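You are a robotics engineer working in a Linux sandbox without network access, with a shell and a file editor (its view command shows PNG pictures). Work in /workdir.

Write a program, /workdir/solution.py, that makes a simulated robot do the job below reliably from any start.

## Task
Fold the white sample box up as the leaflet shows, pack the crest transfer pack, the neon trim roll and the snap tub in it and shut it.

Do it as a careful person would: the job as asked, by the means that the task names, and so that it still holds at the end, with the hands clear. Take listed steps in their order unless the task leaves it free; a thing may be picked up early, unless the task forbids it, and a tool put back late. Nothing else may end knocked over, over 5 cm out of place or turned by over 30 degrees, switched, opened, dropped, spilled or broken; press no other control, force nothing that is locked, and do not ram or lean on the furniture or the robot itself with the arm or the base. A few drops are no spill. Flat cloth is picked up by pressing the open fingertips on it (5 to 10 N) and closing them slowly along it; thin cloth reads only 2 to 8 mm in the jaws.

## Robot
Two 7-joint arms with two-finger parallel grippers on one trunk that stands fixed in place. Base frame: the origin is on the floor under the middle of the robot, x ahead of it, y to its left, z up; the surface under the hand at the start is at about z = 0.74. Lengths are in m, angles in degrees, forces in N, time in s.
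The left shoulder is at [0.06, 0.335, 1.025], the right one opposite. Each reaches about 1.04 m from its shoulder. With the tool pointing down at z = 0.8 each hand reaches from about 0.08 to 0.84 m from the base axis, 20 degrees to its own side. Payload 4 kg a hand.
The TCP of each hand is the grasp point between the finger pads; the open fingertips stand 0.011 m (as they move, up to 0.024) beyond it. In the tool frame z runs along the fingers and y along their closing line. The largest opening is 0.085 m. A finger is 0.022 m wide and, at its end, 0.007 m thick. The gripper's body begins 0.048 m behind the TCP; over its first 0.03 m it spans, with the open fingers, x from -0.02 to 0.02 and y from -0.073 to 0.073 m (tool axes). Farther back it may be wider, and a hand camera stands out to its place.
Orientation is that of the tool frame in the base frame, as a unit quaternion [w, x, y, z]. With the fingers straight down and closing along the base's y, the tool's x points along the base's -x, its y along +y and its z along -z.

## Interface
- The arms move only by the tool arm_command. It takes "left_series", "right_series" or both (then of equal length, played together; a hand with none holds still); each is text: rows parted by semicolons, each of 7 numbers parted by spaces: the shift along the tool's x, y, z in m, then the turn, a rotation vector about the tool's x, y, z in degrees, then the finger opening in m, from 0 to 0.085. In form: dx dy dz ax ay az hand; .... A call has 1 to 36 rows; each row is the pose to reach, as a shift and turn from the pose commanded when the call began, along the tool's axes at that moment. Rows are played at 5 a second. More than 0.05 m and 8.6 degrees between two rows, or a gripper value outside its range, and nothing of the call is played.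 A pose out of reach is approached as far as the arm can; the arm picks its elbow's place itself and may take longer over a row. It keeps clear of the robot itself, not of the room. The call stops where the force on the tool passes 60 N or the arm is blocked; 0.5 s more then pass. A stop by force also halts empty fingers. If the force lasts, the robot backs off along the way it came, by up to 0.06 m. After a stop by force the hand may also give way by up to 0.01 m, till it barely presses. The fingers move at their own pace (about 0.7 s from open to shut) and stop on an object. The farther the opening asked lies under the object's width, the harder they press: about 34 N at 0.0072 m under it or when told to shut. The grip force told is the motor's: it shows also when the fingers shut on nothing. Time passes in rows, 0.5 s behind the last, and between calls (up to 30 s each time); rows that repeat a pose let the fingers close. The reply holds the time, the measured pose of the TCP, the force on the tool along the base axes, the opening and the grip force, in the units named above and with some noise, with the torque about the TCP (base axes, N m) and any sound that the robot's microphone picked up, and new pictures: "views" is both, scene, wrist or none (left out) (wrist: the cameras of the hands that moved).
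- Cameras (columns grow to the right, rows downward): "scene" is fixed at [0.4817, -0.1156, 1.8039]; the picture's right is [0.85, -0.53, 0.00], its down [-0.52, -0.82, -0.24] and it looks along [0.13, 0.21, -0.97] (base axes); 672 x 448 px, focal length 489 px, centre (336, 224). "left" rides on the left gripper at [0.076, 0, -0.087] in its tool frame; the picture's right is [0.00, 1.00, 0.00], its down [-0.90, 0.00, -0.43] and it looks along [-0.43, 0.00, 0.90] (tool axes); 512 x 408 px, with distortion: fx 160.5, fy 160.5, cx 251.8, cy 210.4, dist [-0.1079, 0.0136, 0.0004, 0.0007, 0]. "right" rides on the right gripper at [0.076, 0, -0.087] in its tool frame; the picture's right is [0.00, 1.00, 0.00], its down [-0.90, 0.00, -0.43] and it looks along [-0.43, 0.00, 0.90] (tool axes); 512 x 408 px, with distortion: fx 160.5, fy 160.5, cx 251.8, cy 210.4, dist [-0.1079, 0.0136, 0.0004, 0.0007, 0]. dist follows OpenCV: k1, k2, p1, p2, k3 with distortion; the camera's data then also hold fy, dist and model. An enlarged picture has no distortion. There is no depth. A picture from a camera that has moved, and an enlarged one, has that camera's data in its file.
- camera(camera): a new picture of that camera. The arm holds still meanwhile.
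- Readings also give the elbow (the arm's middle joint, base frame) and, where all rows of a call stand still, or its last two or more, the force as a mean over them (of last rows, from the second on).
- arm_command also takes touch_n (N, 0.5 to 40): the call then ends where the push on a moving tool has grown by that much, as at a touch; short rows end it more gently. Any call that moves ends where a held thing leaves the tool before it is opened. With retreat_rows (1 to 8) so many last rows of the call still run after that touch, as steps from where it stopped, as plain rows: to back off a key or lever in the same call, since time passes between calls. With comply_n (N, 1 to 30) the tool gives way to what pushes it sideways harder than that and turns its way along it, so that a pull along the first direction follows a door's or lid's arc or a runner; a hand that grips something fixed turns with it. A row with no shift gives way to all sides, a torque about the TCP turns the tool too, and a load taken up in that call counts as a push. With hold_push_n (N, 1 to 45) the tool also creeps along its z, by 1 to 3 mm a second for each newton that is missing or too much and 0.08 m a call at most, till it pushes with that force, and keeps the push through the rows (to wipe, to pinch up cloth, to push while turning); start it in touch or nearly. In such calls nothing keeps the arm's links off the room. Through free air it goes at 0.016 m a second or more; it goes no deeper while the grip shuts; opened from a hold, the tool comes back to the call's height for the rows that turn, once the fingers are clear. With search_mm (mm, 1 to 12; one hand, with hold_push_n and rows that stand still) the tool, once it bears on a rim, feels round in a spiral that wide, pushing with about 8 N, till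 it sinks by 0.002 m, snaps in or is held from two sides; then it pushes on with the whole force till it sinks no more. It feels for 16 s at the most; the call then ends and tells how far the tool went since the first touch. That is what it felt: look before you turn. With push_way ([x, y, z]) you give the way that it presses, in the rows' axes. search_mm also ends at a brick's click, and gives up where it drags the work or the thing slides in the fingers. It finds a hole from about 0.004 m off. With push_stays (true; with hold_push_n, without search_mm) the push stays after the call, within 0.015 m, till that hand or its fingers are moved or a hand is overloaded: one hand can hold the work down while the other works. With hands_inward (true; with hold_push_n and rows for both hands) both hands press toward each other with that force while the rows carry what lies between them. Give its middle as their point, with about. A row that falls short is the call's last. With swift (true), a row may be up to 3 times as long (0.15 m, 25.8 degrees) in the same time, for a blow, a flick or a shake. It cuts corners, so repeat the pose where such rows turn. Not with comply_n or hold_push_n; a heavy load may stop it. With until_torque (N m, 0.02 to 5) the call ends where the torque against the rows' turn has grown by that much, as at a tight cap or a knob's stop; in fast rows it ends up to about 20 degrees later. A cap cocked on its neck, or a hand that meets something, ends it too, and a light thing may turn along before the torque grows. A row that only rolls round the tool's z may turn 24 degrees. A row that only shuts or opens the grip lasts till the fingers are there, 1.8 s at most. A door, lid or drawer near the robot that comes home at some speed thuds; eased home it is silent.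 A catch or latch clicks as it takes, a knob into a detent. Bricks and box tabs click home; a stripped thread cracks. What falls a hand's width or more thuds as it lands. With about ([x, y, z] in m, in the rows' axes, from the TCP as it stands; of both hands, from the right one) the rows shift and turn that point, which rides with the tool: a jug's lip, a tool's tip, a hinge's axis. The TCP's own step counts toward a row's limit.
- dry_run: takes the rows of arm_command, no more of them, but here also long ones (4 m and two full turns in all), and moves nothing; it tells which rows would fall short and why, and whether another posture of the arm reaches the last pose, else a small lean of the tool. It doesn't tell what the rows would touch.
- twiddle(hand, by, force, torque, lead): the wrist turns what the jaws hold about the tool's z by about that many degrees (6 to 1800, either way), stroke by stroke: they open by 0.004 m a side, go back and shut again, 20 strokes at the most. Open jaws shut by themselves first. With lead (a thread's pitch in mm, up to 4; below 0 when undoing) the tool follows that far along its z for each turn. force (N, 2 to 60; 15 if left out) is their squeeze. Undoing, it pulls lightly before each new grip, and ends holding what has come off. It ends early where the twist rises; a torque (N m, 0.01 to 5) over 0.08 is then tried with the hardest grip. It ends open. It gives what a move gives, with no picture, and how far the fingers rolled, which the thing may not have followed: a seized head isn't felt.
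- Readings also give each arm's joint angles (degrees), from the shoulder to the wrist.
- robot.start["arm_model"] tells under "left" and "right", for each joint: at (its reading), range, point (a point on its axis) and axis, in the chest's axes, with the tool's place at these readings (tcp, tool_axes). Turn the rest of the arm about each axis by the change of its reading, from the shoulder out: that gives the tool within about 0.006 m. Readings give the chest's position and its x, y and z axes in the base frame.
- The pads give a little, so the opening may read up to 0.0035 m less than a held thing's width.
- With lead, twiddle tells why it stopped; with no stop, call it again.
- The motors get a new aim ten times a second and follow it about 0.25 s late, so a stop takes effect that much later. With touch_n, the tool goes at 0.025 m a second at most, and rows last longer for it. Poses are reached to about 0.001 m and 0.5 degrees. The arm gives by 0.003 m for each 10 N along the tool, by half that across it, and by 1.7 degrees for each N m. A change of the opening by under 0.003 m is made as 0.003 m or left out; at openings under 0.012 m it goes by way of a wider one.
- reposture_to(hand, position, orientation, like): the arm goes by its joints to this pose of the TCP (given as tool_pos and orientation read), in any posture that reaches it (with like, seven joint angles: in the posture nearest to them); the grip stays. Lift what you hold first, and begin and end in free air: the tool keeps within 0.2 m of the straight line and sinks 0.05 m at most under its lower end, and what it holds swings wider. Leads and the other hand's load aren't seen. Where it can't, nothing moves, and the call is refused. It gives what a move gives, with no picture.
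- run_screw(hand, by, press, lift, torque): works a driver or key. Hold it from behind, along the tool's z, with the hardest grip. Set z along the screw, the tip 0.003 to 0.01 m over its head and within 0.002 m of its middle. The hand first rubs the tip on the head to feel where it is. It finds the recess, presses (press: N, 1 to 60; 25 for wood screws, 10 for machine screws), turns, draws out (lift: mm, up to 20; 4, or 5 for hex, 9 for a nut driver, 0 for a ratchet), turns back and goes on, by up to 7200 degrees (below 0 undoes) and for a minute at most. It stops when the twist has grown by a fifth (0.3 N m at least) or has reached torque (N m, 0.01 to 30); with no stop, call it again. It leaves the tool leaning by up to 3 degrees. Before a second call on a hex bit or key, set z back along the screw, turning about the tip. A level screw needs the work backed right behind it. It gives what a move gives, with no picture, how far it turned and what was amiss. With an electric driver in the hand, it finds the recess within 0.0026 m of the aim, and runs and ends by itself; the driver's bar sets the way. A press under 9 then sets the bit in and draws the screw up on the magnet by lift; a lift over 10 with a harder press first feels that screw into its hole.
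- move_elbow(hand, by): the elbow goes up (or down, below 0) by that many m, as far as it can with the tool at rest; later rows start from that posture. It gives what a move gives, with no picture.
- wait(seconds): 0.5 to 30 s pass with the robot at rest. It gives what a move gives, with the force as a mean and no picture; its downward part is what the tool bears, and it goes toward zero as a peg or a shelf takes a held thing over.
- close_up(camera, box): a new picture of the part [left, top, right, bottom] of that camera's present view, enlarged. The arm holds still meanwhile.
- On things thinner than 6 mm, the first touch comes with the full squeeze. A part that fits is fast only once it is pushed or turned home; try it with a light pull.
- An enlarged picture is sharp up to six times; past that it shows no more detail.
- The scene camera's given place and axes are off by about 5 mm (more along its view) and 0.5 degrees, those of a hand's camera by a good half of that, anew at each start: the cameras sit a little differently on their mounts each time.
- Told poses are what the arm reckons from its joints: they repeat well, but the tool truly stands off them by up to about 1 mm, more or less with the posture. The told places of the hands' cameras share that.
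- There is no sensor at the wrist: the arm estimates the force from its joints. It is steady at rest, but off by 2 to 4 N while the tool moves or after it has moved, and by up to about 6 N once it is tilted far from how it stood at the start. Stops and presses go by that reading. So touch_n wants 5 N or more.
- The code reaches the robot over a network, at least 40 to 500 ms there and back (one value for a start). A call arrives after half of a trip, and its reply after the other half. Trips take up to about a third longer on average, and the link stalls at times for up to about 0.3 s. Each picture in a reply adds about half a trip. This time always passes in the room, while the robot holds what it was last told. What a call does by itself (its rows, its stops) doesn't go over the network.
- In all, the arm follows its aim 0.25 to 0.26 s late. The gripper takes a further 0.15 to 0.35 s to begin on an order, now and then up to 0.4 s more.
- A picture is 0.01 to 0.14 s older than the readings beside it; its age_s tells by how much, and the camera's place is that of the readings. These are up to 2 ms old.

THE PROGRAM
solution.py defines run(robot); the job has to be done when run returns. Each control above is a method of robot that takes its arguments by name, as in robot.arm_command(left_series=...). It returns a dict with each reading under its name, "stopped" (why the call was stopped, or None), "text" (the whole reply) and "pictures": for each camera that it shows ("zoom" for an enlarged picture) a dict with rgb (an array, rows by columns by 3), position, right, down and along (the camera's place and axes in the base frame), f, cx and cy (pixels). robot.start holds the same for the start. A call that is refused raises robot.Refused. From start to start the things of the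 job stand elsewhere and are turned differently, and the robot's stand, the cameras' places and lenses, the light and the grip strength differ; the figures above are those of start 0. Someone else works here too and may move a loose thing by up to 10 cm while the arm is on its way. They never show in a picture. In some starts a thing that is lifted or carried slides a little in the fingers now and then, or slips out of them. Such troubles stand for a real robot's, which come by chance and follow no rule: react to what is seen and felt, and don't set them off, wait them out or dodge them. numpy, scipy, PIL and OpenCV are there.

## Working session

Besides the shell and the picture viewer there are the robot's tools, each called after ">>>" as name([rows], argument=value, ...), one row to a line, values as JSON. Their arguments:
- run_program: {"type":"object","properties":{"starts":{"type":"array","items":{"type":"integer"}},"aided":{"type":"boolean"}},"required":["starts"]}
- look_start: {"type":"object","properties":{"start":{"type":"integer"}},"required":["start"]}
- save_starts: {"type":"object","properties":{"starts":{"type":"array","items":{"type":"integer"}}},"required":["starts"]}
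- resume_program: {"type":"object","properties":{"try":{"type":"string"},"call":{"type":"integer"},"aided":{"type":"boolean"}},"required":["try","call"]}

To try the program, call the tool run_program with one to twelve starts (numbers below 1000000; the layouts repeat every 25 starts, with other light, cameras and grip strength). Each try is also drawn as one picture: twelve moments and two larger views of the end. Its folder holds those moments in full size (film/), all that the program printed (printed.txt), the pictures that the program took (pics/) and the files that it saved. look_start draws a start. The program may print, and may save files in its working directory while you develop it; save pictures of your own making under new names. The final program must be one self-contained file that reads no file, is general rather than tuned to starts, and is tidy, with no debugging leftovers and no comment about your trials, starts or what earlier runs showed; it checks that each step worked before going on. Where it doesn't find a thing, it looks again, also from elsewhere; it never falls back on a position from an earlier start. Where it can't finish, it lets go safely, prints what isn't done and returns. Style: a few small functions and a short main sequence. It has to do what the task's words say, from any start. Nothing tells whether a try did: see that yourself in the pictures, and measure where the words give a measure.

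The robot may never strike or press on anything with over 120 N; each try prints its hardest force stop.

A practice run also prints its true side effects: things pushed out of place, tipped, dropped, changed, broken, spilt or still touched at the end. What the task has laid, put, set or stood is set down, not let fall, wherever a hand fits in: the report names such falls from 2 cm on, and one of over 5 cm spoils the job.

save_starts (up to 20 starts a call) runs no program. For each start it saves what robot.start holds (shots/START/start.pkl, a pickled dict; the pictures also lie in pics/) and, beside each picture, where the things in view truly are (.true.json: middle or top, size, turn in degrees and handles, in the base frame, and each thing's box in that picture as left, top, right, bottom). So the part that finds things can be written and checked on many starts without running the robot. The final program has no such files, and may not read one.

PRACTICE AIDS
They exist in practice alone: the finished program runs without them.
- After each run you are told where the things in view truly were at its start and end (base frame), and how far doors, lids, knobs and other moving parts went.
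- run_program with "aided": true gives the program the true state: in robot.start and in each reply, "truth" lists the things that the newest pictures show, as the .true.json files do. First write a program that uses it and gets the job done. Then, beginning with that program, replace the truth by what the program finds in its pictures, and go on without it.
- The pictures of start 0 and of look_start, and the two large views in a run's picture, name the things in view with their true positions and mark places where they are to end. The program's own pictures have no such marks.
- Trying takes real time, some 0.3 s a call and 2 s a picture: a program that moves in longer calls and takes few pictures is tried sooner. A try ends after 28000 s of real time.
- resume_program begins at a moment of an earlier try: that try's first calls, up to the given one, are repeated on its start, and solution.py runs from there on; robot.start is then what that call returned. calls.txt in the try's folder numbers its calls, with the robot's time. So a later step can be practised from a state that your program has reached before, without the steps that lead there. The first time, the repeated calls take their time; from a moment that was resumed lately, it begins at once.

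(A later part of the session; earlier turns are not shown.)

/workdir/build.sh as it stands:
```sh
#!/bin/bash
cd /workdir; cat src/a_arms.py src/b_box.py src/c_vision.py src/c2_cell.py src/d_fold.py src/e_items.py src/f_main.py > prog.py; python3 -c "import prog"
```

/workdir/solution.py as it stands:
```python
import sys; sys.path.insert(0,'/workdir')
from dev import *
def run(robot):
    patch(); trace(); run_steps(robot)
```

```bash
cd /workdir && ./build.sh; cp prog.py solution.py; wc -l solution.py; sed -n 1,420p solution.py
```

```text
1325 solution.py
"""Folds a roll-end mailer box from its flat blank, packs three things in it and shuts it.

Lengths are in mm, angles in degrees. The box frame has its origin on the table under the middle of
the box's floor, u pointing away from the robot and v pointing to the lid.
"""
import re
from collections import namedtuple
from contextlib import suppress
from copy import deepcopy

import cv2
import numpy as np
from scipy.ndimage import binary_fill_holes
from scipy.optimize import least_squares
from scipy.spatial.transform import Rotation

U, V, Z = np.eye(3)
TABLE = 740.0
SHOULDER = {'left': np.array([60.0, 335, 0]), 'right': np.array([60.0, -335, 0])}
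REACH = 705      # from the shoulder, with the fingers straight down
WRIST = 310      # from the wrist to the fingertips

Pose = namedtuple('Pose', 'p R w')


class Failed(Exception):
    """A step could not be done."""


# ---------------------------------------------------------------- poses and arms

def turn(axis, angle):
    return Rotation.from_rotvec(np.multiply(axis, angle), degrees=True).as_matrix()


def way(angle):
    return turn(Z, angle) @ U


def heading(vector):
    return np.degrees(np.arctan2(vector[1], vector[0]))


def wrap(angle, period=360):
    return (angle + period / 2) % period - period / 2


def unit(vector):
    return vector / np.linalg.norm(vector, axis=-1, keepdims=True)


def upright(facing=0, lean=0):
    """Fingers down, the camera on the side `facing`, the hand leaning to the second axis."""
    return turn(-U, lean) @ turn(Z, facing) @ np.diag([1.0, -1, -1])


def tip(point, R, opening=0, spot=(0, 0, 0), gap=None):
    """The pose that brings a spot (tool axes, from the fingertips, `gap` apart) to the point."""
    gap = opening if gap is None else gap
    length = np.sqrt(57.15 ** 2 - (gap / 2 - 5.8) ** 2) - 32.4
    return Pose(np.asarray(point, float) - R @ (np.asarray(spot) + length * Z), R, opening)


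def shifted(pose, shift):
    return pose._replace(p=pose.p + shift)


def outward(hand, point):
    return (point - SHOULDER[hand]) * (1, 1, 0)


def pressed(hand, pose, depth):
    """The aim that presses straight down: the arm gives away from its shoulder as well as up."""
    return shifted(pose, -depth * (Z + 0.33 * unit(outward(hand, pose.p))))


def tween(a, b, share):
    """A pose between two others. The wrist never rolls the camera past the robot's side."""
    facing = [heading(pose.R[:, 0]) for pose in (a, b)]
    tilt = [Rotation.from_matrix(pose.R @ upright(f).T).as_rotvec() for pose, f in zip((a, b), facing)]
    R = Rotation.from_rotvec(tilt[0] + share * (tilt[1] - tilt[0])).as_matrix()
    return Pose(a.p + share * (b.p - a.p), R @ upright(facing[0] + share * (facing[1] - facing[0])), b.w)


def angle_between(a, b):
    return np.degrees(Rotation.from_matrix(a.R.T @ b.R).magnitude())


def rows_needed(a, b, step):
    half = tween(a, b, 0.5)
    angle = 2 * max(angle_between(a, half), angle_between(half, b))
    return max(1, int(np.ceil(max(np.linalg.norm(b.p - a.p) / step, angle / 7.5) - 1e-6)))


def subdivided(start, goals, step):
    """Rows of poses for both hands that lead through the goals in short enough steps."""
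    rows = []
    for a, b in zip([start, *goals], goals):
        count = max(rows_needed(a[hand], b[hand], step) for hand in SHOULDER)
        rows += [{hand: tween(a[hand], b[hand], (k + 1) / count) for hand in SHOULDER} for k in range(count)]
    return rows


def series(start, poses):
    rows = [[*(start.R.T @ (p - start.p) / 1000), *Rotation.from_matrix(start.R.T @ R).as_rotvec(degrees=True),
             w / 1000] for p, R, w in poses]
    return '; '.join(' '.join(f'{x:.5f}' for x in row) for row in rows)


class Arms:
    """Moves the hands along paths of poses in the base frame."""

    def __init__(self, robot):
        self.robot, self.reading = robot, robot.start
        self.aim = {hand: self.measured(hand) for hand in SHOULDER}
        self.commanded = dict(self.aim)
        self.heard = ''

    def measured(self, hand):
        w, x, y, z = self.reading[hand + '_orientation']
        return Pose(1000 * np.array(self.reading[hand + '_tool_pos']), Rotation.from_quat([x, y, z, w]).as_matrix(),
                    float(np.clip(1000 * self.reading[hand + '_gripper_width'], 0, 85)))

    def resync(self, hand):
        """After a stop the commanded pose is only roughly known; the reading of a free hand tells it."""
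        here, aim = self.measured(hand), self.aim[hand]
        if np.linalg.norm(here.p - aim.p) > 1.7 or angle_between(here, aim) > 0.6:
            self.aim[hand] = self.commanded[hand] = here._replace(w=aim.w)

    def wait(self, seconds):
        self.reading = self.robot.wait(seconds=seconds)

    def reposture(self, hand, pose):
        x, y, z, w = Rotation.from_matrix(pose.R).as_quat().tolist()
        self.reading = self.robot.reposture_to(hand=hand, position=(pose.p / 1000).tolist(), orientation=[w, x, y, z],
                                               like=[-15, 30, -40, 85, 20, 72, -25])
        self.aim[hand] = self.commanded[hand] = pose

    def move(self, paths, step=45, carrying=False, **options):
        """Follows the paths together. Returns why the move was stopped, or None.

        Card that slides off the fingers stops the arm like a lost load; then the move goes on,
        as it does after a pose that was out of reach.
        """
        goals = [{**self.aim, **{hand: path[min(i, len(path) - 1)] for hand, path in paths.items()}}
                 for i in range(max(map(len, paths.values())))]
        rows = subdivided(self.aim, goals, step)
        for _ in range(len(rows) + 8):
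            hands = [hand for hand in SHOULDER if hand in paths or self.commanded[hand] is not self.aim[hand]]
            lead = subdivided(self.commanded, rows[:1], 48)[:-1]
            done, stopped = self.play(hands, (lead + rows)[:36], options)
            if stopped and (carrying or 'left the tool' not in stopped):
                self.aim.update({hand: self.commanded[hand] for hand in paths})
                return stopped
            rows = rows[max(done - len(lead), 0 if stopped else 1):]
            if not rows:
                return None
        raise Failed('the arm keeps being stopped')

    def play(self, hands, rows, options):
        """Makes one call. Returns how many rows are done with, and why it was stopped."""
        calls = {hand + '_series': series(self.commanded[hand], [row[hand] for row in rows]) for hand in hands}
        self.reading = self.robot.arm_command(**calls, **options)
        text, stopped = self.reading['text'], self.reading['stopped']
        self.heard += ''.join(re.findall(r'heard:.*', text))
        short = dict(re.findall(r'(\w+) hand out of reach.*?row (\d+)', text))
        done = min(map(int, short.values()), default=len(rows))
        for hand in hands:
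            pose = rows[done - 1][hand]
            self.aim[hand] = self.commanded[hand] = self.measured(hand)._replace(w=pose.w) if hand in short else pose
        if stopped:
            row = re.search(r'row (\d+)', stopped)
            done = max(0, int(row.group(1)) - 2) if row else 0
            self.commanded = {hand: self.measured(hand)._replace(w=rows[done][hand].w) for hand in SHOULDER}
        return done, stopped


# ---------------------------------------------------------------- the box

# A panel hangs on its parent by a hinge and lies `out` from it in the flat blank. Its cut edges, and
# the folded ones that show from outside, are lines of (u, v) points with the panel on their left.
Panel = namedtuple('Panel', 'parent hinge out cuts folds', defaults=[()])


def mirrored(lines):
    return [[(-u, v) for u, v in line[::-1]] for line in lines]


def blank_panels():
    def both(*lines):
        return list(lines) + mirrored(lines)
    panels = {
        'front wall': Panel(None, 81.6, -V, both([(87.5, -129), (87.5, -85)])),
        'wall top': Panel('front wall', 129.6, -V, [], both([(84, -128.1), (0, -128.1)])),
        'inner wall': Panel('wall top', 136.5, -V, both([(81.5, -183), (84, -142)], [(66, -183), (81.5, -183)],
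                                                        [(33, -186), (62, -186)], [(0, -183), (29, -183)])),
        'back wall': Panel(None, 81.6, V, both([(86.5, 85), (86.5, 128)])),
        'lid': Panel('back wall', 129.6, V, [], both([(83.5, 140), (83.5, 276)], [(76, 284.1), (0, 284.1)])),
        'flap': Panel('lid', 282.6, V, both([(77, 286), (65.5, 322), (0, 322)])),
    }
    for name, out, flip in (('far', U, list), ('near', -U, mirrored)):
        panels[name + ' side'] = Panel(None, 86.5, out, flip([[(135, -76), (135, 76)]]))
        panels[name + ' front ear'] = Panel(name + ' side', 78.2, -V,
                                            flip([[(92, -138.5), (123, -138.5), (133, -118), (133, -82)]]))
        panels[name + ' back ear'] = Panel(name + ' side', 78.2, V,
                                           flip([[(133, 82), (133, 113), (123, 133.5), (92, 133.5)]]))
        panels[name + ' wing'] = Panel('lid', 82, out, flip([[(122.5, 180), (122.5, 260), (86, 274.5)]]))
    return panels


def dotted(lines):
    """Points about 7 mm apart along the lines, in the middle of the card, and the direction at each."""
    dots = [(a + share * (b - a), unit(b - a)) for line in lines for a, b in zip(np.array(line), np.array(line[1:]))
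            for share in np.linspace(0, 1, 2 * round(np.linalg.norm(b - a) / 7) + 1)[1::2]]
    points, tangents = np.pad(np.reshape(dots, (-1, 2, 2)), ((0, 0), (0, 0), (0, 1))).transpose(1, 0, 2)
    return points + 1.5 * Z, tangents


PANELS = blank_panels()
DOTS = {name: (dotted(panel.cuts), dotted(panel.folds)) for name, panel in PANELS.items()}
LOCKED = {'front wall': 89.5, 'wall top': 92, 'inner wall': 87, 'far side': 89.5, 'near side': 89.5,
          'far front ear': 90, 'near front ear': 90}


class Box:
    """Where the box stands and how far each of its creases is folded."""

    def __init__(self, origin, yaw, sign):
        self.origin, self.yaw, self.sign = np.array([*origin[:2], TABLE]), yaw, sign
        self.front_hand, self.lid_hand = ('right', 'left')[::sign]
        self.angles = dict.fromkeys(PANELS, 0.0)
        self.fixed, self.hidden = [], []

    @property
    def axes(self):
        return turn(Z, self.yaw) * (1, self.sign, 1)

    def point(self, local):
        return self.origin + np.asarray(local) @ self.axes.T

    def local(self, point):
        return (point - self.origin) @ self.axes

    def world(self, pose):
        return Pose(self.point(pose.p), self.axes @ pose.R * (1, self.sign, 1), pose.w)

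    def placing(self, name, angles=None):
        """The turn and shift that take a panel from the flat blank to where it is now."""
        if name is None:
            return np.eye(3), np.zeros(3)
        angles = angles or self.angles
        panel = PANELS[name]
        R, hinge = turn(np.cross(panel.out, Z), angles[name]), panel.hinge * panel.out + 1.5 * Z
        parent, shift = self.placing(panel.parent, angles)
        return parent @ R, parent @ (hinge - R @ hinge) + shift

    def lock(self):
        """With the tabs in their slots the front wall and the sides stand square."""
        self.angles.update(LOCKED)
        self.fixed, self.hidden = list(LOCKED), ['inner wall', 'far front ear', 'near front ear']

    def headroom(self):
        """A height at which the fingertips pass over the box."""
        R, shift = self.placing('lid')
        return max(130, (R @ (282.6 * V) + shift)[2] + 85)


# ---------------------------------------------------------------- pictures

class View:
    """A hand camera's picture, in colours that make the box's card white.

    `mount` is how the camera sits off its told place: a shift and a turn in its own axes.
    """

    def __init__(self, picture, mount, white=None):
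        self.picture, self.mount = picture, mount
        self.told_axes = np.column_stack([picture[k] for k in ('right', 'down', 'along')])
        self.eye = self.placing(mount)[0]
        rgb = cv2.GaussianBlur(picture['rgb'].astype(np.float32), (0, 0), 0.6)
        self.white = self.card_colour(rgb) if white is None else white
        self.colours = rgb / self.white
        black = (self.colours.max(axis=2) < 0.28).astype(np.uint8)
        hands = cv2.dilate(cv2.erode(black, np.ones((6, 6))), np.ones((13, 13))) > 0
        red, _, blue = np.moveaxis(self.colours, -1, 0)
        self.whiteness = np.where(hands, np.nan, 2 * blue - red)
        self.wood = np.clip((red - blue) / (red + blue + 0.05) / 0.14 - 0.5, 0, 1)

    def card_colour(self, rgb):
        """The flat blank is the brightest thing in the middle of the table."""
        seen = self.sample(rgb, grid(range(480, 780, 5), range(-250, 250, 5), [TABLE]))
        seen = seen[np.isfinite(seen[:, 2])]
        return np.median(seen[seen[:, 2] >= np.percentile(seen[:, 2], 70)], axis=0)

    def placing(self, mount):
        return 1000 * self.picture['position'] + self.told_axes @ mount[:3], self.told_axes @ turn(mount[3:], 1)

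    def project(self, points, mount=None):
        eye, axes = self.placing(self.mount if mount is None else mount)
        seen = (points - eye) @ axes
        x, y = np.moveaxis(seen[..., :2] / np.maximum(seen[..., 2:], 1), -1, 0)
        k1, k2, p1, p2, k3 = self.picture['dist']
        r2 = x * x + y * y
        gain = 1 + r2 * (k1 + r2 * (k2 + r2 * k3)) + 2 * (p1 * y + p2 * x)
        return np.stack([self.picture['cx'] + self.picture['f'] * (x * gain + p2 * r2),
                         self.picture['cy'] + self.picture['fy'] * (y * gain + p1 * r2)], axis=-1)

    def sample(self, image, points):
        """The image's values where the points show in it; NaN outside."""
        shape = points.shape[:-1] + image.shape[2:]
        if not points.size:
            return np.zeros(shape)
        pixels = self.project(points).astype(np.float32).reshape(-1, points.shape[-2], 2)
        return cv2.remap(image, pixels, None, cv2.INTER_LINEAR, borderValue=[np.nan] * 3).reshape(shape)

    def contrast(self, points, outward_step):
        """How much whiter it is inside the edge points than outside."""
        inner, outer = (self.sample(self.whiteness, points + k * outward_step) for k in (-1, 1))
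        return np.nan_to_num(inner - outer)


def grid(*axes):
    return np.stack(np.meshgrid(*axes, indexing='ij'), axis=-1).reshape(-1, len(axes)).astype(float)


# ---------------------------------------------------------------- seeing the box

Edges = namedtuple('Edges', 'panel flat points sideways')


def family(names):
    """These panels and all that hang on them."""
    children = [name for name, panel in PANELS.items() if panel.parent in names]
    return [*names, *family(children)] if names else []


def edges_in(view, box, names, angles=None):
    """The panels' edges on the faces that the camera sees, in the box frame, with the way off the card."""
    eye, found = box.local(view.eye), []
    for name in names:
        R, shift = box.placing(name, angles)
        face = np.sign(((eye - shift) @ R)[2] - 1.5)
        for points, tangents in DOTS[name][:1 if face > 0 else 2]:
            sideways = face * np.cross(tangents @ R.T, Z)
            level = np.linalg.norm(sideways, axis=1) > 0.7
            flat = points[level] + 1.5 * face * Z
            found.append(Edges(np.full(len(flat), name), flat, flat @ R.T + shift, unit(sideways[level])))
    return Edges(*map(np.concatenate, zip(*found)))


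def search_placing(box, views, names, span, turning, step):
    """Tries the box at places and turns round where it is believed to be, and moves it to the best."""
    offsets = box.origin + grid(*[np.arange(-span, span + 1, step)] * 2, [0])
    edges = [edges_in(view, box, names) for view in views]
    thin = slice(None, None, max(1, int(step / 2)))
    best = []
    for yaw in box.yaw + np.arange(-turning, turning + 0.1, step / 2.5):
        axes = Box(box.origin, yaw, box.sign).axes
        score = sum(view.contrast(offsets[:, None] + e.points[thin] @ axes.T, (step + 1) * e.sideways[thin] @ axes.T)
                    .clip(-0.2, 0.5).sum(axis=1) for view, e in zip(views, edges))
        best.append((score.max(), yaw, score.argmax()))
    _, box.yaw, index = max(best)
    box.origin = offsets[index]


def search_angle(box, view, name):
    def score(angle):
        edges = edges_in(view, box, [n for n in family([name]) if n not in box.hidden], {**box.angles, name: angle})
        return view.contrast(box.point(edges.points), 2.5 * edges.sideways @ box.axes.T).clip(0, 0.3).sum()
    box.angles[name] = float(max(range(0, 112, 2), key=score))


def match_edges(view, box, names, reach):
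    """Finds the model's edge points in the picture. Returns them with their pixels and the normals there."""
    edges = edges_in(view, box, names)
    points, sideways = box.point(edges.points), edges.sideways @ box.axes.T
    shifts = np.arange(-reach, reach + 0.1, 0.2)
    contrast = view.contrast(points + shifts[:, None, None] * sideways, 1.6 * sideways)
    peak = contrast.argmax(axis=0)
    good = (contrast.max(axis=0) > 0.17) & (peak > 0) & (peak < len(shifts) - 1)
    points = points + shifts[peak, None] * sideways
    pixels = view.project(points)
    along = unit(view.project(points + np.cross(sideways, Z)) - pixels)
    return edges.panel[good], edges.flat[good], pixels[good], along[good, ::-1] * (1, -1)


def fit_box(box, views, names, free=(), mount_too=False):
    """Fits the box's place, the free creases and, if asked, the camera's mount to the edges seen.

    Returns how many edge points agree with the result.
    """
    start = np.array([*box.origin[:2], box.yaw, *(box.angles[name] for name in free), *views[0].mount])
    leeway = np.array([4, 4, 1.5] + [6] * len(free) + [3, 3, 3, 0.4, 0.4, 0.4])
    count = len(start) - 6 * (not mount_too)

    def apply(change):
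        values = start + np.pad(change, (0, len(start) - count))
        box.origin, box.yaw = np.array([*values[:2], TABLE]), values[2]
        box.angles.update(zip(free, values[3:-6]))
        for view in views:
            view.mount = values[-6:]

    def misses(change, matches):
        apply(change)
        result = []
        for view, (panels, flat, pixels, normals) in zip(views, matches):
            points = np.zeros_like(flat)
            for name in set(panels):
                R, shift = box.placing(name)
                points[panels == name] = flat[panels == name] @ R.T + shift
            result.append(((view.project(box.point(points)) - pixels) * normals).sum(axis=1))
        return np.concatenate([*result, change / leeway[:count]])
    change = np.zeros(count)
    for reach in (7, 4, 2.5):
        matches = [match_edges(view, box, names, reach) for view in views]
        change = least_squares(misses, change, loss='cauchy', f_scale=reach / 5, args=(matches,)).x
        left = misses(change, matches)
    return np.sum(abs(left[:-count]) < 0.8)
```

```bash
cd /workdir && sed -n 420,880p solution.py
```

```text
def find_blank(views):
    """The flat blank, wherever and however it lies, or None."""
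    box = Box((640, 0), 0, 1)
    search_placing(box, views, PANELS, 180, 180, 9)
    box = Box(box.origin, wrap(box.yaw, 180), 1 if abs(wrap(box.yaw)) < 90 else -1)
    search_placing(box, views, PANELS, 12, 4, 3)
    return box if fit_box(box, views, PANELS) > 60 else None


def observe_box(box, view, names):
    """Updates the box's place and its creases, of which the named ones may stand at any angle.

    The box is looked for where it was and, in case it has been moved, all round. Returns how many
    edge points agree with the result.
    """
    shown = [name for name in PANELS if name not in box.hidden]
    steady = [name for name in shown if name not in family(names)]
    free = [name for name in shown if name in names or (box.angles[name] > 5 and name not in box.fixed)]

    def match(guess):
        search_placing(guess, [view], steady, 8, 2.4, 2)
        for name in names:
            fit_box(guess, [view], steady, [crease for crease in free if crease in steady])
            search_angle(guess, view, name)
        return fit_box(guess, [view], shown, free)
    moved = deepcopy(box)
    search_placing(moved, [view], steady, 114, 24, 6)
    here, elsewhere = match(box), match(moved)
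    if elsewhere < 1.3 * here + 10:
        return here
    box.origin, box.yaw, box.angles = moved.origin, moved.yaw, moved.angles
    return elsewhere


def front_outline(box, view):
    """The v at which the table comes into view in front of the box, taken at the height of its walls."""
    along = np.arange(0, -250, -0.5)
    points = grid(range(-40, 71, 10), along, [51]).reshape(-1, len(along), 3)
    wood = np.nan_to_num(view.sample(view.wood, box.point(points))).mean(axis=0) > 0.3
    table = np.convolve(wood, np.ones(30), 'valid') == 30
    return along[table.argmax()] if table.any() else np.nan


def find_table_edge(views):
    """The x at which the wood of the table begins."""
    points = grid(range(300, 600), range(-400, 401, 10), [TABLE]).reshape(300, -1, 3)
    wood = 0
    for view in views:
        red, _, blue = np.moveaxis(view.sample(view.colours, points), -1, 0)
        wood = wood + np.nan_to_num(red - blue).clip(0, 0.2).sum(axis=1)
    return 303 + float(np.argmax(wood[6:] - wood[:-6]))


# ---------------------------------------------------------------- seeing the three things

# `spot` is the place in the box; `tint` is positive on the thing's colour; below `low` it is white.
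Thing = namedtuple('Thing', 'name width length height low spot tint')
# A thing has its length along `yaw`. After a fall it may lie rolled round that line by `tilt`.
Place = namedtuple('Place', 'p yaw tilt', defaults=[0])
THINGS = [Thing('crest transfer pack', 52, 78, 22, 0, (-39, 0), (-1.05, 0, 1, -0.03)),
          Thing('neon trim roll', 54, 54, 25, 0, (35, -24), (-0.8, 1.4, -1, -0.1)),
          Thing('snap tub', 48, 48, 30, 24, (37, 35), (1, -1.8, 0.7, -0.13))]


def is_round(thing):
    return thing.width == thing.length


def posture(place):
    return turn(Z, place.yaw) @ turn(U, place.tilt)


def outside(thing, yaw, offsets):
    """How far points, given from its middle, lie outside a thing that has its length along `yaw`."""
    along, across = abs(offsets[:, :2] @ turn(Z, yaw)[:2, :2]).T
    if is_round(thing):
        return np.hypot(along, across) - thing.width / 2
    return np.maximum(along - thing.length / 2, across - thing.width / 2)


def silhouette(thing, place, heights, eye, step):
    """A mask of the thing's part between two heights, as the eye sees it in a level plane through it."""
    rim = [way(angle) for angle in range(0, 360, 15)] if is_round(thing) else grid((-1, 1), (-1, 1), [0])
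    rim = np.multiply(rim, (thing.length / 2, thing.width / 2, 0))
    points = np.concatenate([rim + (z - thing.height / 2) * Z for z in heights])
    points = points @ posture(place).T
    points[:, 2] += (place.tilt == 90) * (thing.width - thing.height) / 2
    eye = eye - place.p - thing.height / 2 * Z
    points = eye + (points - eye) * eye[2] / (eye[2] - points[:, 2:])
    half = round(75 / step)
    hull = cv2.convexHull(np.int32(16 * (points[:, 1::-1] / step + half)))
    return cv2.fillConvexPoly(np.zeros([2 * half + 1] * 2, np.float32), hull, 1, shift=4)


def thing_colours(view, thing, points, step):
    """Where the points show the thing's own colour, with its label filled in, where white and where wood."""
    tinted = np.clip((view.colours @ thing.tint[:3] + thing.tint[3]) / 0.03, 0, 1).astype(np.float32)
    tinted[binary_fill_holes(tinted > 0.5)] = 1
    bright = np.clip(view.colours.min(axis=2) / 0.1 - 3, 0, 1)
    tinted, bright, wood = (np.nan_to_num(view.sample(image, points)) for image in (tinted, bright, view.wood))
    label = cv2.getStructuringElement(cv2.MORPH_ELLIPSE, [2 * round(15 / step) + 1] * 2)
    tinted = cv2.morphologyEx(tinted, cv2.MORPH_CLOSE, label)
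    return tinted, (1 - tinted) * (1 - wood) * bright, (1 - tinted) * wood


def match_thing(view, thing, guess, span, step, turns, eye):
    """The place near the guess where the thing covers most of its colours, with none of them round it."""
    axes = [np.arange(-half, half + step / 2, step) for half in span]
    points = (guess.p + grid(*axes, [0])).reshape(len(axes[0]), -1, 3)
    tinted, white, wood = thing_colours(view, thing, points + thing.height / 2 * Z, step)
    fits = []
    for change in [0] if is_round(thing) and guess.tilt != 90 else turns:
        place = guess._replace(yaw=guess.yaw + change)
        top, whole = (silhouette(thing, place, (z, thing.height), eye, step) for z in (thing.low, 0))
        if thing.low and (eye - place.p) @ posture(place) @ Z < 0:
            top = top * (1 - silhouette(thing, place, (0, thing.low), eye, step))
        distance = step * cv2.distanceTransform(np.uint8(whole == 0), cv2.DIST_L2, 5)
        ring = np.float32((distance > 2) & (distance < 10))
        ring, body = ring / ring.sum(), whole - top
        weights = (tinted, top - top.sum() * ring), (white, body), (wood, body.sum() * ring - whole)
        score = (sum(cv2.filter2D(colour, -1, weight) for colour, weight in weights) - body.sum()) / whole.sum()
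        fits.append((score.max(), place._replace(p=points.reshape(-1, 3)[score.argmax()])))
    return max(fits, key=lambda fit: fit[0])


def find_thing(view, thing, fallen=False, floor=0):
    """Where and how the thing lies on the table, or `floor` above it; None if it is not to be seen."""
    def match(tilt):
        place, all_round = Place(np.array([680, 0, TABLE + floor]), 0, tilt), range(0, 360 if thing.low else 180, 15)
        _, place = match_thing(view, thing, place, (260, 720), 4, all_round, place.p + 1e5 * Z)
        for step, turns in ((1.5, all_round), (1.5, range(-20, 21, 5)), (0.7, np.arange(-6, 7, 1.5))):
            score, place = match_thing(view, thing, place, (84, 84), step, turns, view.eye)
        return score, place
    tilts = [0] + fallen * ([90, 180] if thing.low else [90])
    score, place = max(map(match, tilts), key=lambda fit: fit[0])
    return place if score > (0.5 if fallen else 0.4) else None


# ---------------------------------------------------------------- the work place

class Cell:
    """The arms, their cameras and what is known of the things on the table."""

    def __init__(self, robot):
        self.arms = Arms(robot)
        self.mounts = {hand: np.zeros(6) for hand in SHOULDER}
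        self.whites = {}
        self.box = None
        self.table_edge = None
        self.places = {}
        self.fallen, self.packed = set(), set()

    def move(self, hand, path, **options):
        """Follows a path given in the box frame."""
        if self.arms.move({hand: [self.box.world(pose) for pose in path]}, **options):
            raise Failed(f'the {hand} hand was stopped: {self.arms.reading["stopped"]}')

    def move_both(self, front, back, **options):
        paths = {self.box.front_hand: front, self.box.lid_hand: back}
        if self.arms.move({hand: [self.box.world(pose) for pose in paths[hand]] for hand in paths}, **options):
            raise Failed(f'the hands were stopped: {self.arms.reading["stopped"]}')

    def travel(self, hand, goal):
        """Goes up, across and down to a pose in the base frame."""
        height = TABLE + 25 + (self.box.headroom() if self.box else 130)
        now = self.arms.aim[hand]
        up, over = (shifted(pose, max(0, height - pose.p[2]) * Z) for pose in (now, goal))
        self.arms.move({hand: [up, over, goal, goal]})
        self.arms.resync(hand)

    def stand_by(self, hand):
        """Takes a hand out of the other one's way, to its own end of the box."""
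        v = -260 if hand == self.box.front_hand else 365
        pose = self.box.world(tip((0, v, 150), upright()))
        self.travel(hand, shifted(pose, (np.clip(pose.p[0], 480, 640) - pose.p[0]) * U))

    def view(self, hand):
        self.arms.resync(hand)
        view = View(self.arms.robot.camera(camera=hand)['pictures'][hand], self.mounts[hand], self.whites.get(hand))
        self.whites[hand] = view.white
        return view

    def look_down(self, hand, v, height=130):
        self.move(hand, [tip((-55, v, height), upright())] * 4)
        return self.view(hand)

    def inspect(self, hand, v, name=None, height=130):
        """Looks down on the box and updates its place. Returns the angle of the named crease."""
        for higher in (0, 40, 80):
            if observe_box(self.box, self.look_down(hand, v, height + higher), [name] if name else []) > 25:
                return self.box.angles.get(name)
        raise Failed('the box is not to be seen')

    def crease_angle(self, hand, v, name):
        """Looks at one crease of a box that is held in its place."""
        search_angle(self.box, self.look_down(hand, v), name)
        return self.box.angles[name]


# ---------------------------------------------------------------- folding

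def hold(cell, hand, pose, depth, approach=90):
    """Presses the shut fingertips down on the card and leaves them there."""
    cell.move(hand, [shifted(pose, approach * Z), shifted(pose, 9 * Z), pose])
    cell.arms.move({hand: [pressed(hand, cell.box.world(pose), depth)] * 2})


def unhold(cell, hand):
    now = cell.arms.measured(hand)._replace(w=0)
    cell.arms.move({hand: [shifted(now, 6 * Z), shifted(now, 90 * Z)]})


def release(cell):
    """Lets go of whatever the hands hold or press, and lifts them."""
    for hand in SHOULDER:
        here = cell.arms.measured(hand)
        here = here._replace(w=min(85, here.w + 14) if here.w > 1 else 0)
        cell.arms.aim[hand] = cell.arms.commanded[hand]
        cell.arms.move({hand: [here] * 5 + [shifted(here, 90 * Z)]}, step=20)


def edge_arc(radius, angle, below=0):
    """Where a panel's outer face is at that radius: how far out from its hinge, and how high."""
    c, s = np.cos(np.radians(angle)), np.sin(np.radians(angle))
    return radius * c + 1.5 * s, 1.5 + radius * s - 1.5 * c - below


class Flange:
    """A panel that is raised by its free edge with the flat of both fingers."""

    def __init__(self, middle, out, along, width):
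        self.middle, self.out, self.along, self.width = np.array([*middle, 0.0]), out, along, width
        self.facing = wrap(heading(out), 180) if out[0] else heading(out)

    def pose(self, out, height, yaw=0, roll=0):
        R = turn(np.cross(self.out, self.along), yaw) @ turn(np.cross(self.along, Z), roll) @ upright(self.facing)
        corner = upright(self.facing).T @ (-11 * self.out - 26.5 * self.along)
        return tip(self.middle + out * self.out - 26.5 * self.along + height * Z, R, 40, corner)


def lift_edge(cell, hand, flange, preload=6):
    """One finger presses on the edge and lifts it by friction; the other slips under and carries it up."""
    at, r = flange.pose, flange.width
    cell.move(hand, [at(r + 20, 90, 10), at(r + 20, 10, 10)] + [at(r + 20, -5, 10)] * 2)
    cell.move(hand, [at(r + 9.2 - preload, -6, 10)] * 2, step=5)
    path = [at(r + 9.2 - preload, -6, 10, roll) for roll in (3, 5, 7, 7)]
    path += [at(r + 9.2 * k - preload, -6, 10 * k, 7) for k in (0.5, 0, -0.3, -0.3)]
    for angle in np.arange(390 / r, 81, 195 / r):
        k = np.clip((80 - angle) / 40, 0, 1)
        path.append(at(*edge_arc(r - 1.5 - k * (preload - 1.5), angle, 9), -3 * k, 7 * k))
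    path += [at(*edge_arc(r, angle, 12)) for angle in (70, 60, 50, 40, 30)]
    cell.move(hand, path + [at(r + 5, edge_arc(r, 30, 12)[1])])


def crease(cell, hand, flange, angle, dwell):
    """Folds a raised panel past where it is to stand, since the card springs back."""
    at, r = flange.pose, flange.width
    up = [at(*edge_arc(r, a, 12)) for a in range(30, 90, 6)]
    over = [at(*edge_arc(r - 11, a)) for a in np.linspace(90, angle, 8)]
    cell.move(hand, up + over + over[-1:])
    cell.arms.wait(dwell)
    cell.move(hand, over[::-2] + [at(2, r - 9), at(35, r - 9), at(35, 90)])


def fold(cell, hand, name, flange, angle, enough, dwell=7):
    for preload in (6, 7, 8, 6, 9, 7):
        lift_edge(cell, hand, flange, preload)
        crease(cell, hand, flange, angle, dwell)
        if cell.inspect(hand, flange.middle[1], name) >= enough:
            return
    raise Failed(f'the {name} does not stay up')


def sweep_ear(cell, hand, side, end, angle):
    """Swings an ear in round its upright hinge with the shut fingers."""
    def at(a, height=10):
        ear = np.array([side, end, 0]) * way(90 + a)
        face = np.array([side, end, 0]) * way(a)
        R = upright(-side * end * (180 - angle) * np.clip((a - 30) / 90, 0, 1))
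        x, y = abs(face @ R[:, :2])
        clear = 1.5 + max(11 * x + 6.5 * y, 8 * x + 14 * y)
        return tip(np.array([90 * side, 78.2 * end, height]) + 43 * ear + clear * face, R)
    approach = [shifted(at(-35, height), 15 * side * U) for height in (90, 90, 10)]
    cell.move(hand, approach + [at(a) for a in np.linspace(-27, angle, 16)] + [at(angle)])
    cell.arms.wait(7)
    cell.move(hand, [at(a) for a in np.linspace(angle, 65, 5)[1:]] + [at(65, 90)])


def fold_ear(cell, hand, side, end):
    name = f"{'far' if side > 0 else 'near'} {'back' if end > 0 else 'front'} ear"
    for angle in (148, 155, 160):
        sweep_ear(cell, hand, side, end, angle)
        if cell.inspect(hand, 145 * end, name) >= 65:
            return
    raise Failed(f'the {name} does not stay in')


def fold_sides(cell):
    box = cell.box
    hold(cell, box.lid_hand, tip((0, 35, 3), upright(0, 30)), 20)
    cell.inspect(box.front_hand, -60)
    for name, side, angle in (('far side', 1, 161), ('near side', -1, 157)):
        fold(cell, box.front_hand, name, Flange((86.5 * side, -15), side * U, -V, 48.5), angle, 65)


def fold_ears(cell):
    box = cell.box
    for side in (1, -1):
        fold_ear(cell, box.front_hand, side, -1)
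    unhold(cell, box.lid_hand)
    cell.move(box.lid_hand, [tip((0, 170, 130), upright())])
    hold(cell, box.front_hand, tip((0, -30, 3), upright(0, -30)), 16)
    cell.inspect(box.lid_hand, 120)
    for side in (1, -1):
        fold_ear(cell, box.lid_hand, side, 1)
    unhold(cell, box.front_hand)
    cell.stand_by(box.front_hand)


def jaw(v, height, lean=0, opening=50, gap=None):
    """A pose of the open hand, given by the tip of the finger that is nearer the lid."""
    return leaning(v, height, lean, opening, (gap or opening) / 2, gap=gap)


def on_inner_wall(angle):
    """One fingertip on the inner wall, rolled over by that angle, the other backing the front wall.

    The tip rides round with the card: dragged toward its fellow, it would curl.
    """
    radius = np.interp(angle, (132, 149, 156), (39, 43, 46))
    lean = np.interp(angle, (90, 120, 132, 149, 156), (-28, -25, -22, -10, 0))
    v, height, _ = (-74.8, 48.6, 0) + radius * way(90 - angle) + 1.5 * way(180 - angle)
    return jaw(v, height, lean, (v + 83.1) / np.cos(np.radians(lean)))


def square_sides(cell, hand):
    """On sides that lean out the ears stand too high for the front wall to roll over them."""
    push = [(122, 90), (122, 35), (108, 35), (101, 35)] + [(96, 35)] * 3 + [(104, 35), (115, 38), (115, 90)]
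    cell.move(hand, [tip((side * u, -35, z), upright()) for side in (1, -1) for u, z in push])


def raise_front_strip(cell, hand):
    for preload in (5, 6, 4, 7, 5, 6):
        lift_edge(cell, hand, Flange((0, -81.6), -V, U, 101.4), preload)
        cell.move(hand, [tip((0, -205, 110), upright(-90), 40)])
        if cell.crease_angle(hand, -210, 'front wall') > 20:
            return
        cell.inspect(hand, -110)
    raise Failed('the front wall does not come up')


def stand_front_wall(cell, hand):
    """A fingertip pushes the raised strip upright and on over the ears, then takes a new footing on it."""
    over = [(-80, 82, -5), (-66, 77, -12), (-54, 68, -20), (-44, 58, -25), (-42, 47, -28), (-41, 62, -28)]
    cell.move(hand, [jaw(-205, 120), jaw(-205, 22)])
    cell.move(hand, [jaw(*p) for p in ((-187, 24), (-175, 37), (-163, 50), (-143, 66), (-118, 77), (-94, 82))], step=12)
    cell.move(hand, [jaw(*p) for p in over], step=5)


def restand_front_wall(cell, hand):
    """The outer finger stands up a wall that has been rolled over once and has sprung back."""
    cell.move(hand, [jaw(-90, 130, -35, 75), jaw(-90, 82, -35, 75)])
    cell.move(hand, [jaw(-45, 80, -35, 75), jaw(-22, 76, -35, 75), jaw(-31, 73, -32, 62)], step=6)


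def roll_front_wall(cell, hand):
    """Rolls the inner wall down and squeezes it against the front wall. Returns whether they have met."""
    cell.move(hand, [jaw(-39, 70, -28), jaw(-36.5, 58, -28)], step=5)
    cell.move(hand, [on_inner_wall(a) for a in np.linspace(90, 156, 12)] + [on_inner_wall(156)] * 2, step=2)
    cell.move(hand, [jaw(-66, 6, 0, 0, 17)] * 4 + [jaw(-72, 7, 0, 0, 10)] + [jaw(-74, 7, 0, 0, 10)] * 4)
    for v in (-78, -80, -80, -82):
        if cell.arms.measured(hand).w > 11:
            cell.move(hand, [jaw(v, 9, -2, 0, 10)] * 15)
    return 7.5 < cell.arms.measured(hand).w <= 11


def seat_tabs(cell):
    """The other hand presses on the rolled wall; the tabs drop into their slots as the squeeze is eased."""
    front, back = cell.box.front_hand, cell.box.lid_hand
    cell.move(front, [jaw(-73.5, 7, 0, 0, 10)] * 2)
    unhold(cell, back)
    middle = cell.box.local(cell.arms.measured(front).p)[1]
    top = shifted(leaning(middle + 2, 53.5, 50, across=6.5), -54 * U)
    cell.move(back, [shifted(top, (0, 60, 60))])
    hold(cell, back, top, 12, approach=9)
    cell.arms.heard = ''
    for _ in range(3):
        cell.move(front, [jaw(-72, 7, 0, 14)] * 7)
        if 'click' in cell.arms.heard:
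            break
        cell.move(front, [jaw(-73.5, 7, 0, 0, 10)] * 7)
    cell.move(front, [jaw(-66, 7, 0, 24)] * 5 + [jaw(-66, 85, 0, 24)], step=15)
    cell.move(back, [shifted(top, 6 * Z), shifted(top, (0, 80, 70)), tip((0, 100, 130), upright(0, 20))])
    cell.move(front, [tip((0, -77, 85), upright())] * 4)
    hold(cell, front, tip((0, -77, 51), upright()), 21, approach=9)
    cell.arms.wait(2)
    return 'click' in cell.arms.heard


def lock_front_wall(cell):
    box, hand = cell.box, cell.box.front_hand
    holder = tip((0, 58, 3), upright(0, 35))
    hold(cell, box.lid_hand, holder, 20)
    cell.inspect(hand, -110)
    square_sides(cell, hand)
    raise_front_strip(cell, hand)
    stand = stand_front_wall
    for _ in range(4):
        with suppress(Failed):
            stand(cell, hand)
            stand = restand_front_wall
            if roll_front_wall(cell, hand) and seat_tabs(cell):
                unhold(cell, hand)
                box.lock()
                return cell.stand_by(box.lid_hand)
        release(cell)
        box.angles.update({'front wall': 52, 'wall top': 45, 'inner wall': 60})
        cell.inspect(box.lid_hand, 200)
        hold(cell, box.lid_hand, holder, 20)
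    raise Failed('the tabs of the front wall do not lock')


def fold_lid_edges(cell):
    """The wings are creased to stand square. The flap is left springy: it holds the lid shut."""
    box, hand = cell.box, cell.box.lid_hand
    cell.inspect(hand, 225)
    cell.move(box.front_hand, [tip((0, 100, 110), upright(0, -30))])
    hold(cell, box.front_hand, tip((0, 175, 3), upright(0, -30)), 22)
    cell.inspect(hand, 240)
    for name, side in (('far wing', 1), ('near wing', -1)):
        fold(cell, hand, name, Flange((82 * side, 225), side * U, V, 40.5), 162, 82)
    fold(cell, hand, 'flap', Flange((0, 282.6), V, U, 39.4), 100, 35, dwell=0.5)
    unhold(cell, box.front_hand)
    cell.move(box.front_hand, [tip((0, -60, 130), upright())])


# ---------------------------------------------------------------- the lid

def leaning(v, height, lean, opening=0, across=0, behind=0, gap=None):
    """A pose in the box's middle plane, of the spot `across` toward the lid and `behind` the tips."""
    return tip((0, v, height), upright(0, lean), opening, (0, -across, -behind), gap)


def hold_tray(cell):
    """The front hand presses on the front wall, lying low so that the lid can come down over it."""
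    hand, pose = cell.box.front_hand, leaning(-79, 51, -58, across=-6.5)
    cell.move(hand, [shifted(pose, (0, -90, 70)), shifted(pose, (0, -30, 12))])
    hold(cell, hand, pose, 10, approach=9)


def behind_lid(angle, out=0):
    """The side of the shut fingers under the lid's front edge, wall and lid raised as one."""
    v, height, _ = 81.6 * U + 1.5 * V + 201 * way(angle)
    return leaning(v + out, height, 50 - max(0, angle - 25) / 2, across=-13.5, behind=21)


def on_lid(angle):
    """The shut fingertips on the outside of the lid, which is tipped forward by that angle."""
    v, height, _ = 81.6 * U + 49.5 * V + 125 * way(90 + angle) + 1.5 * way(angle)
    return leaning(v, height, 20, across=-6.5)
```

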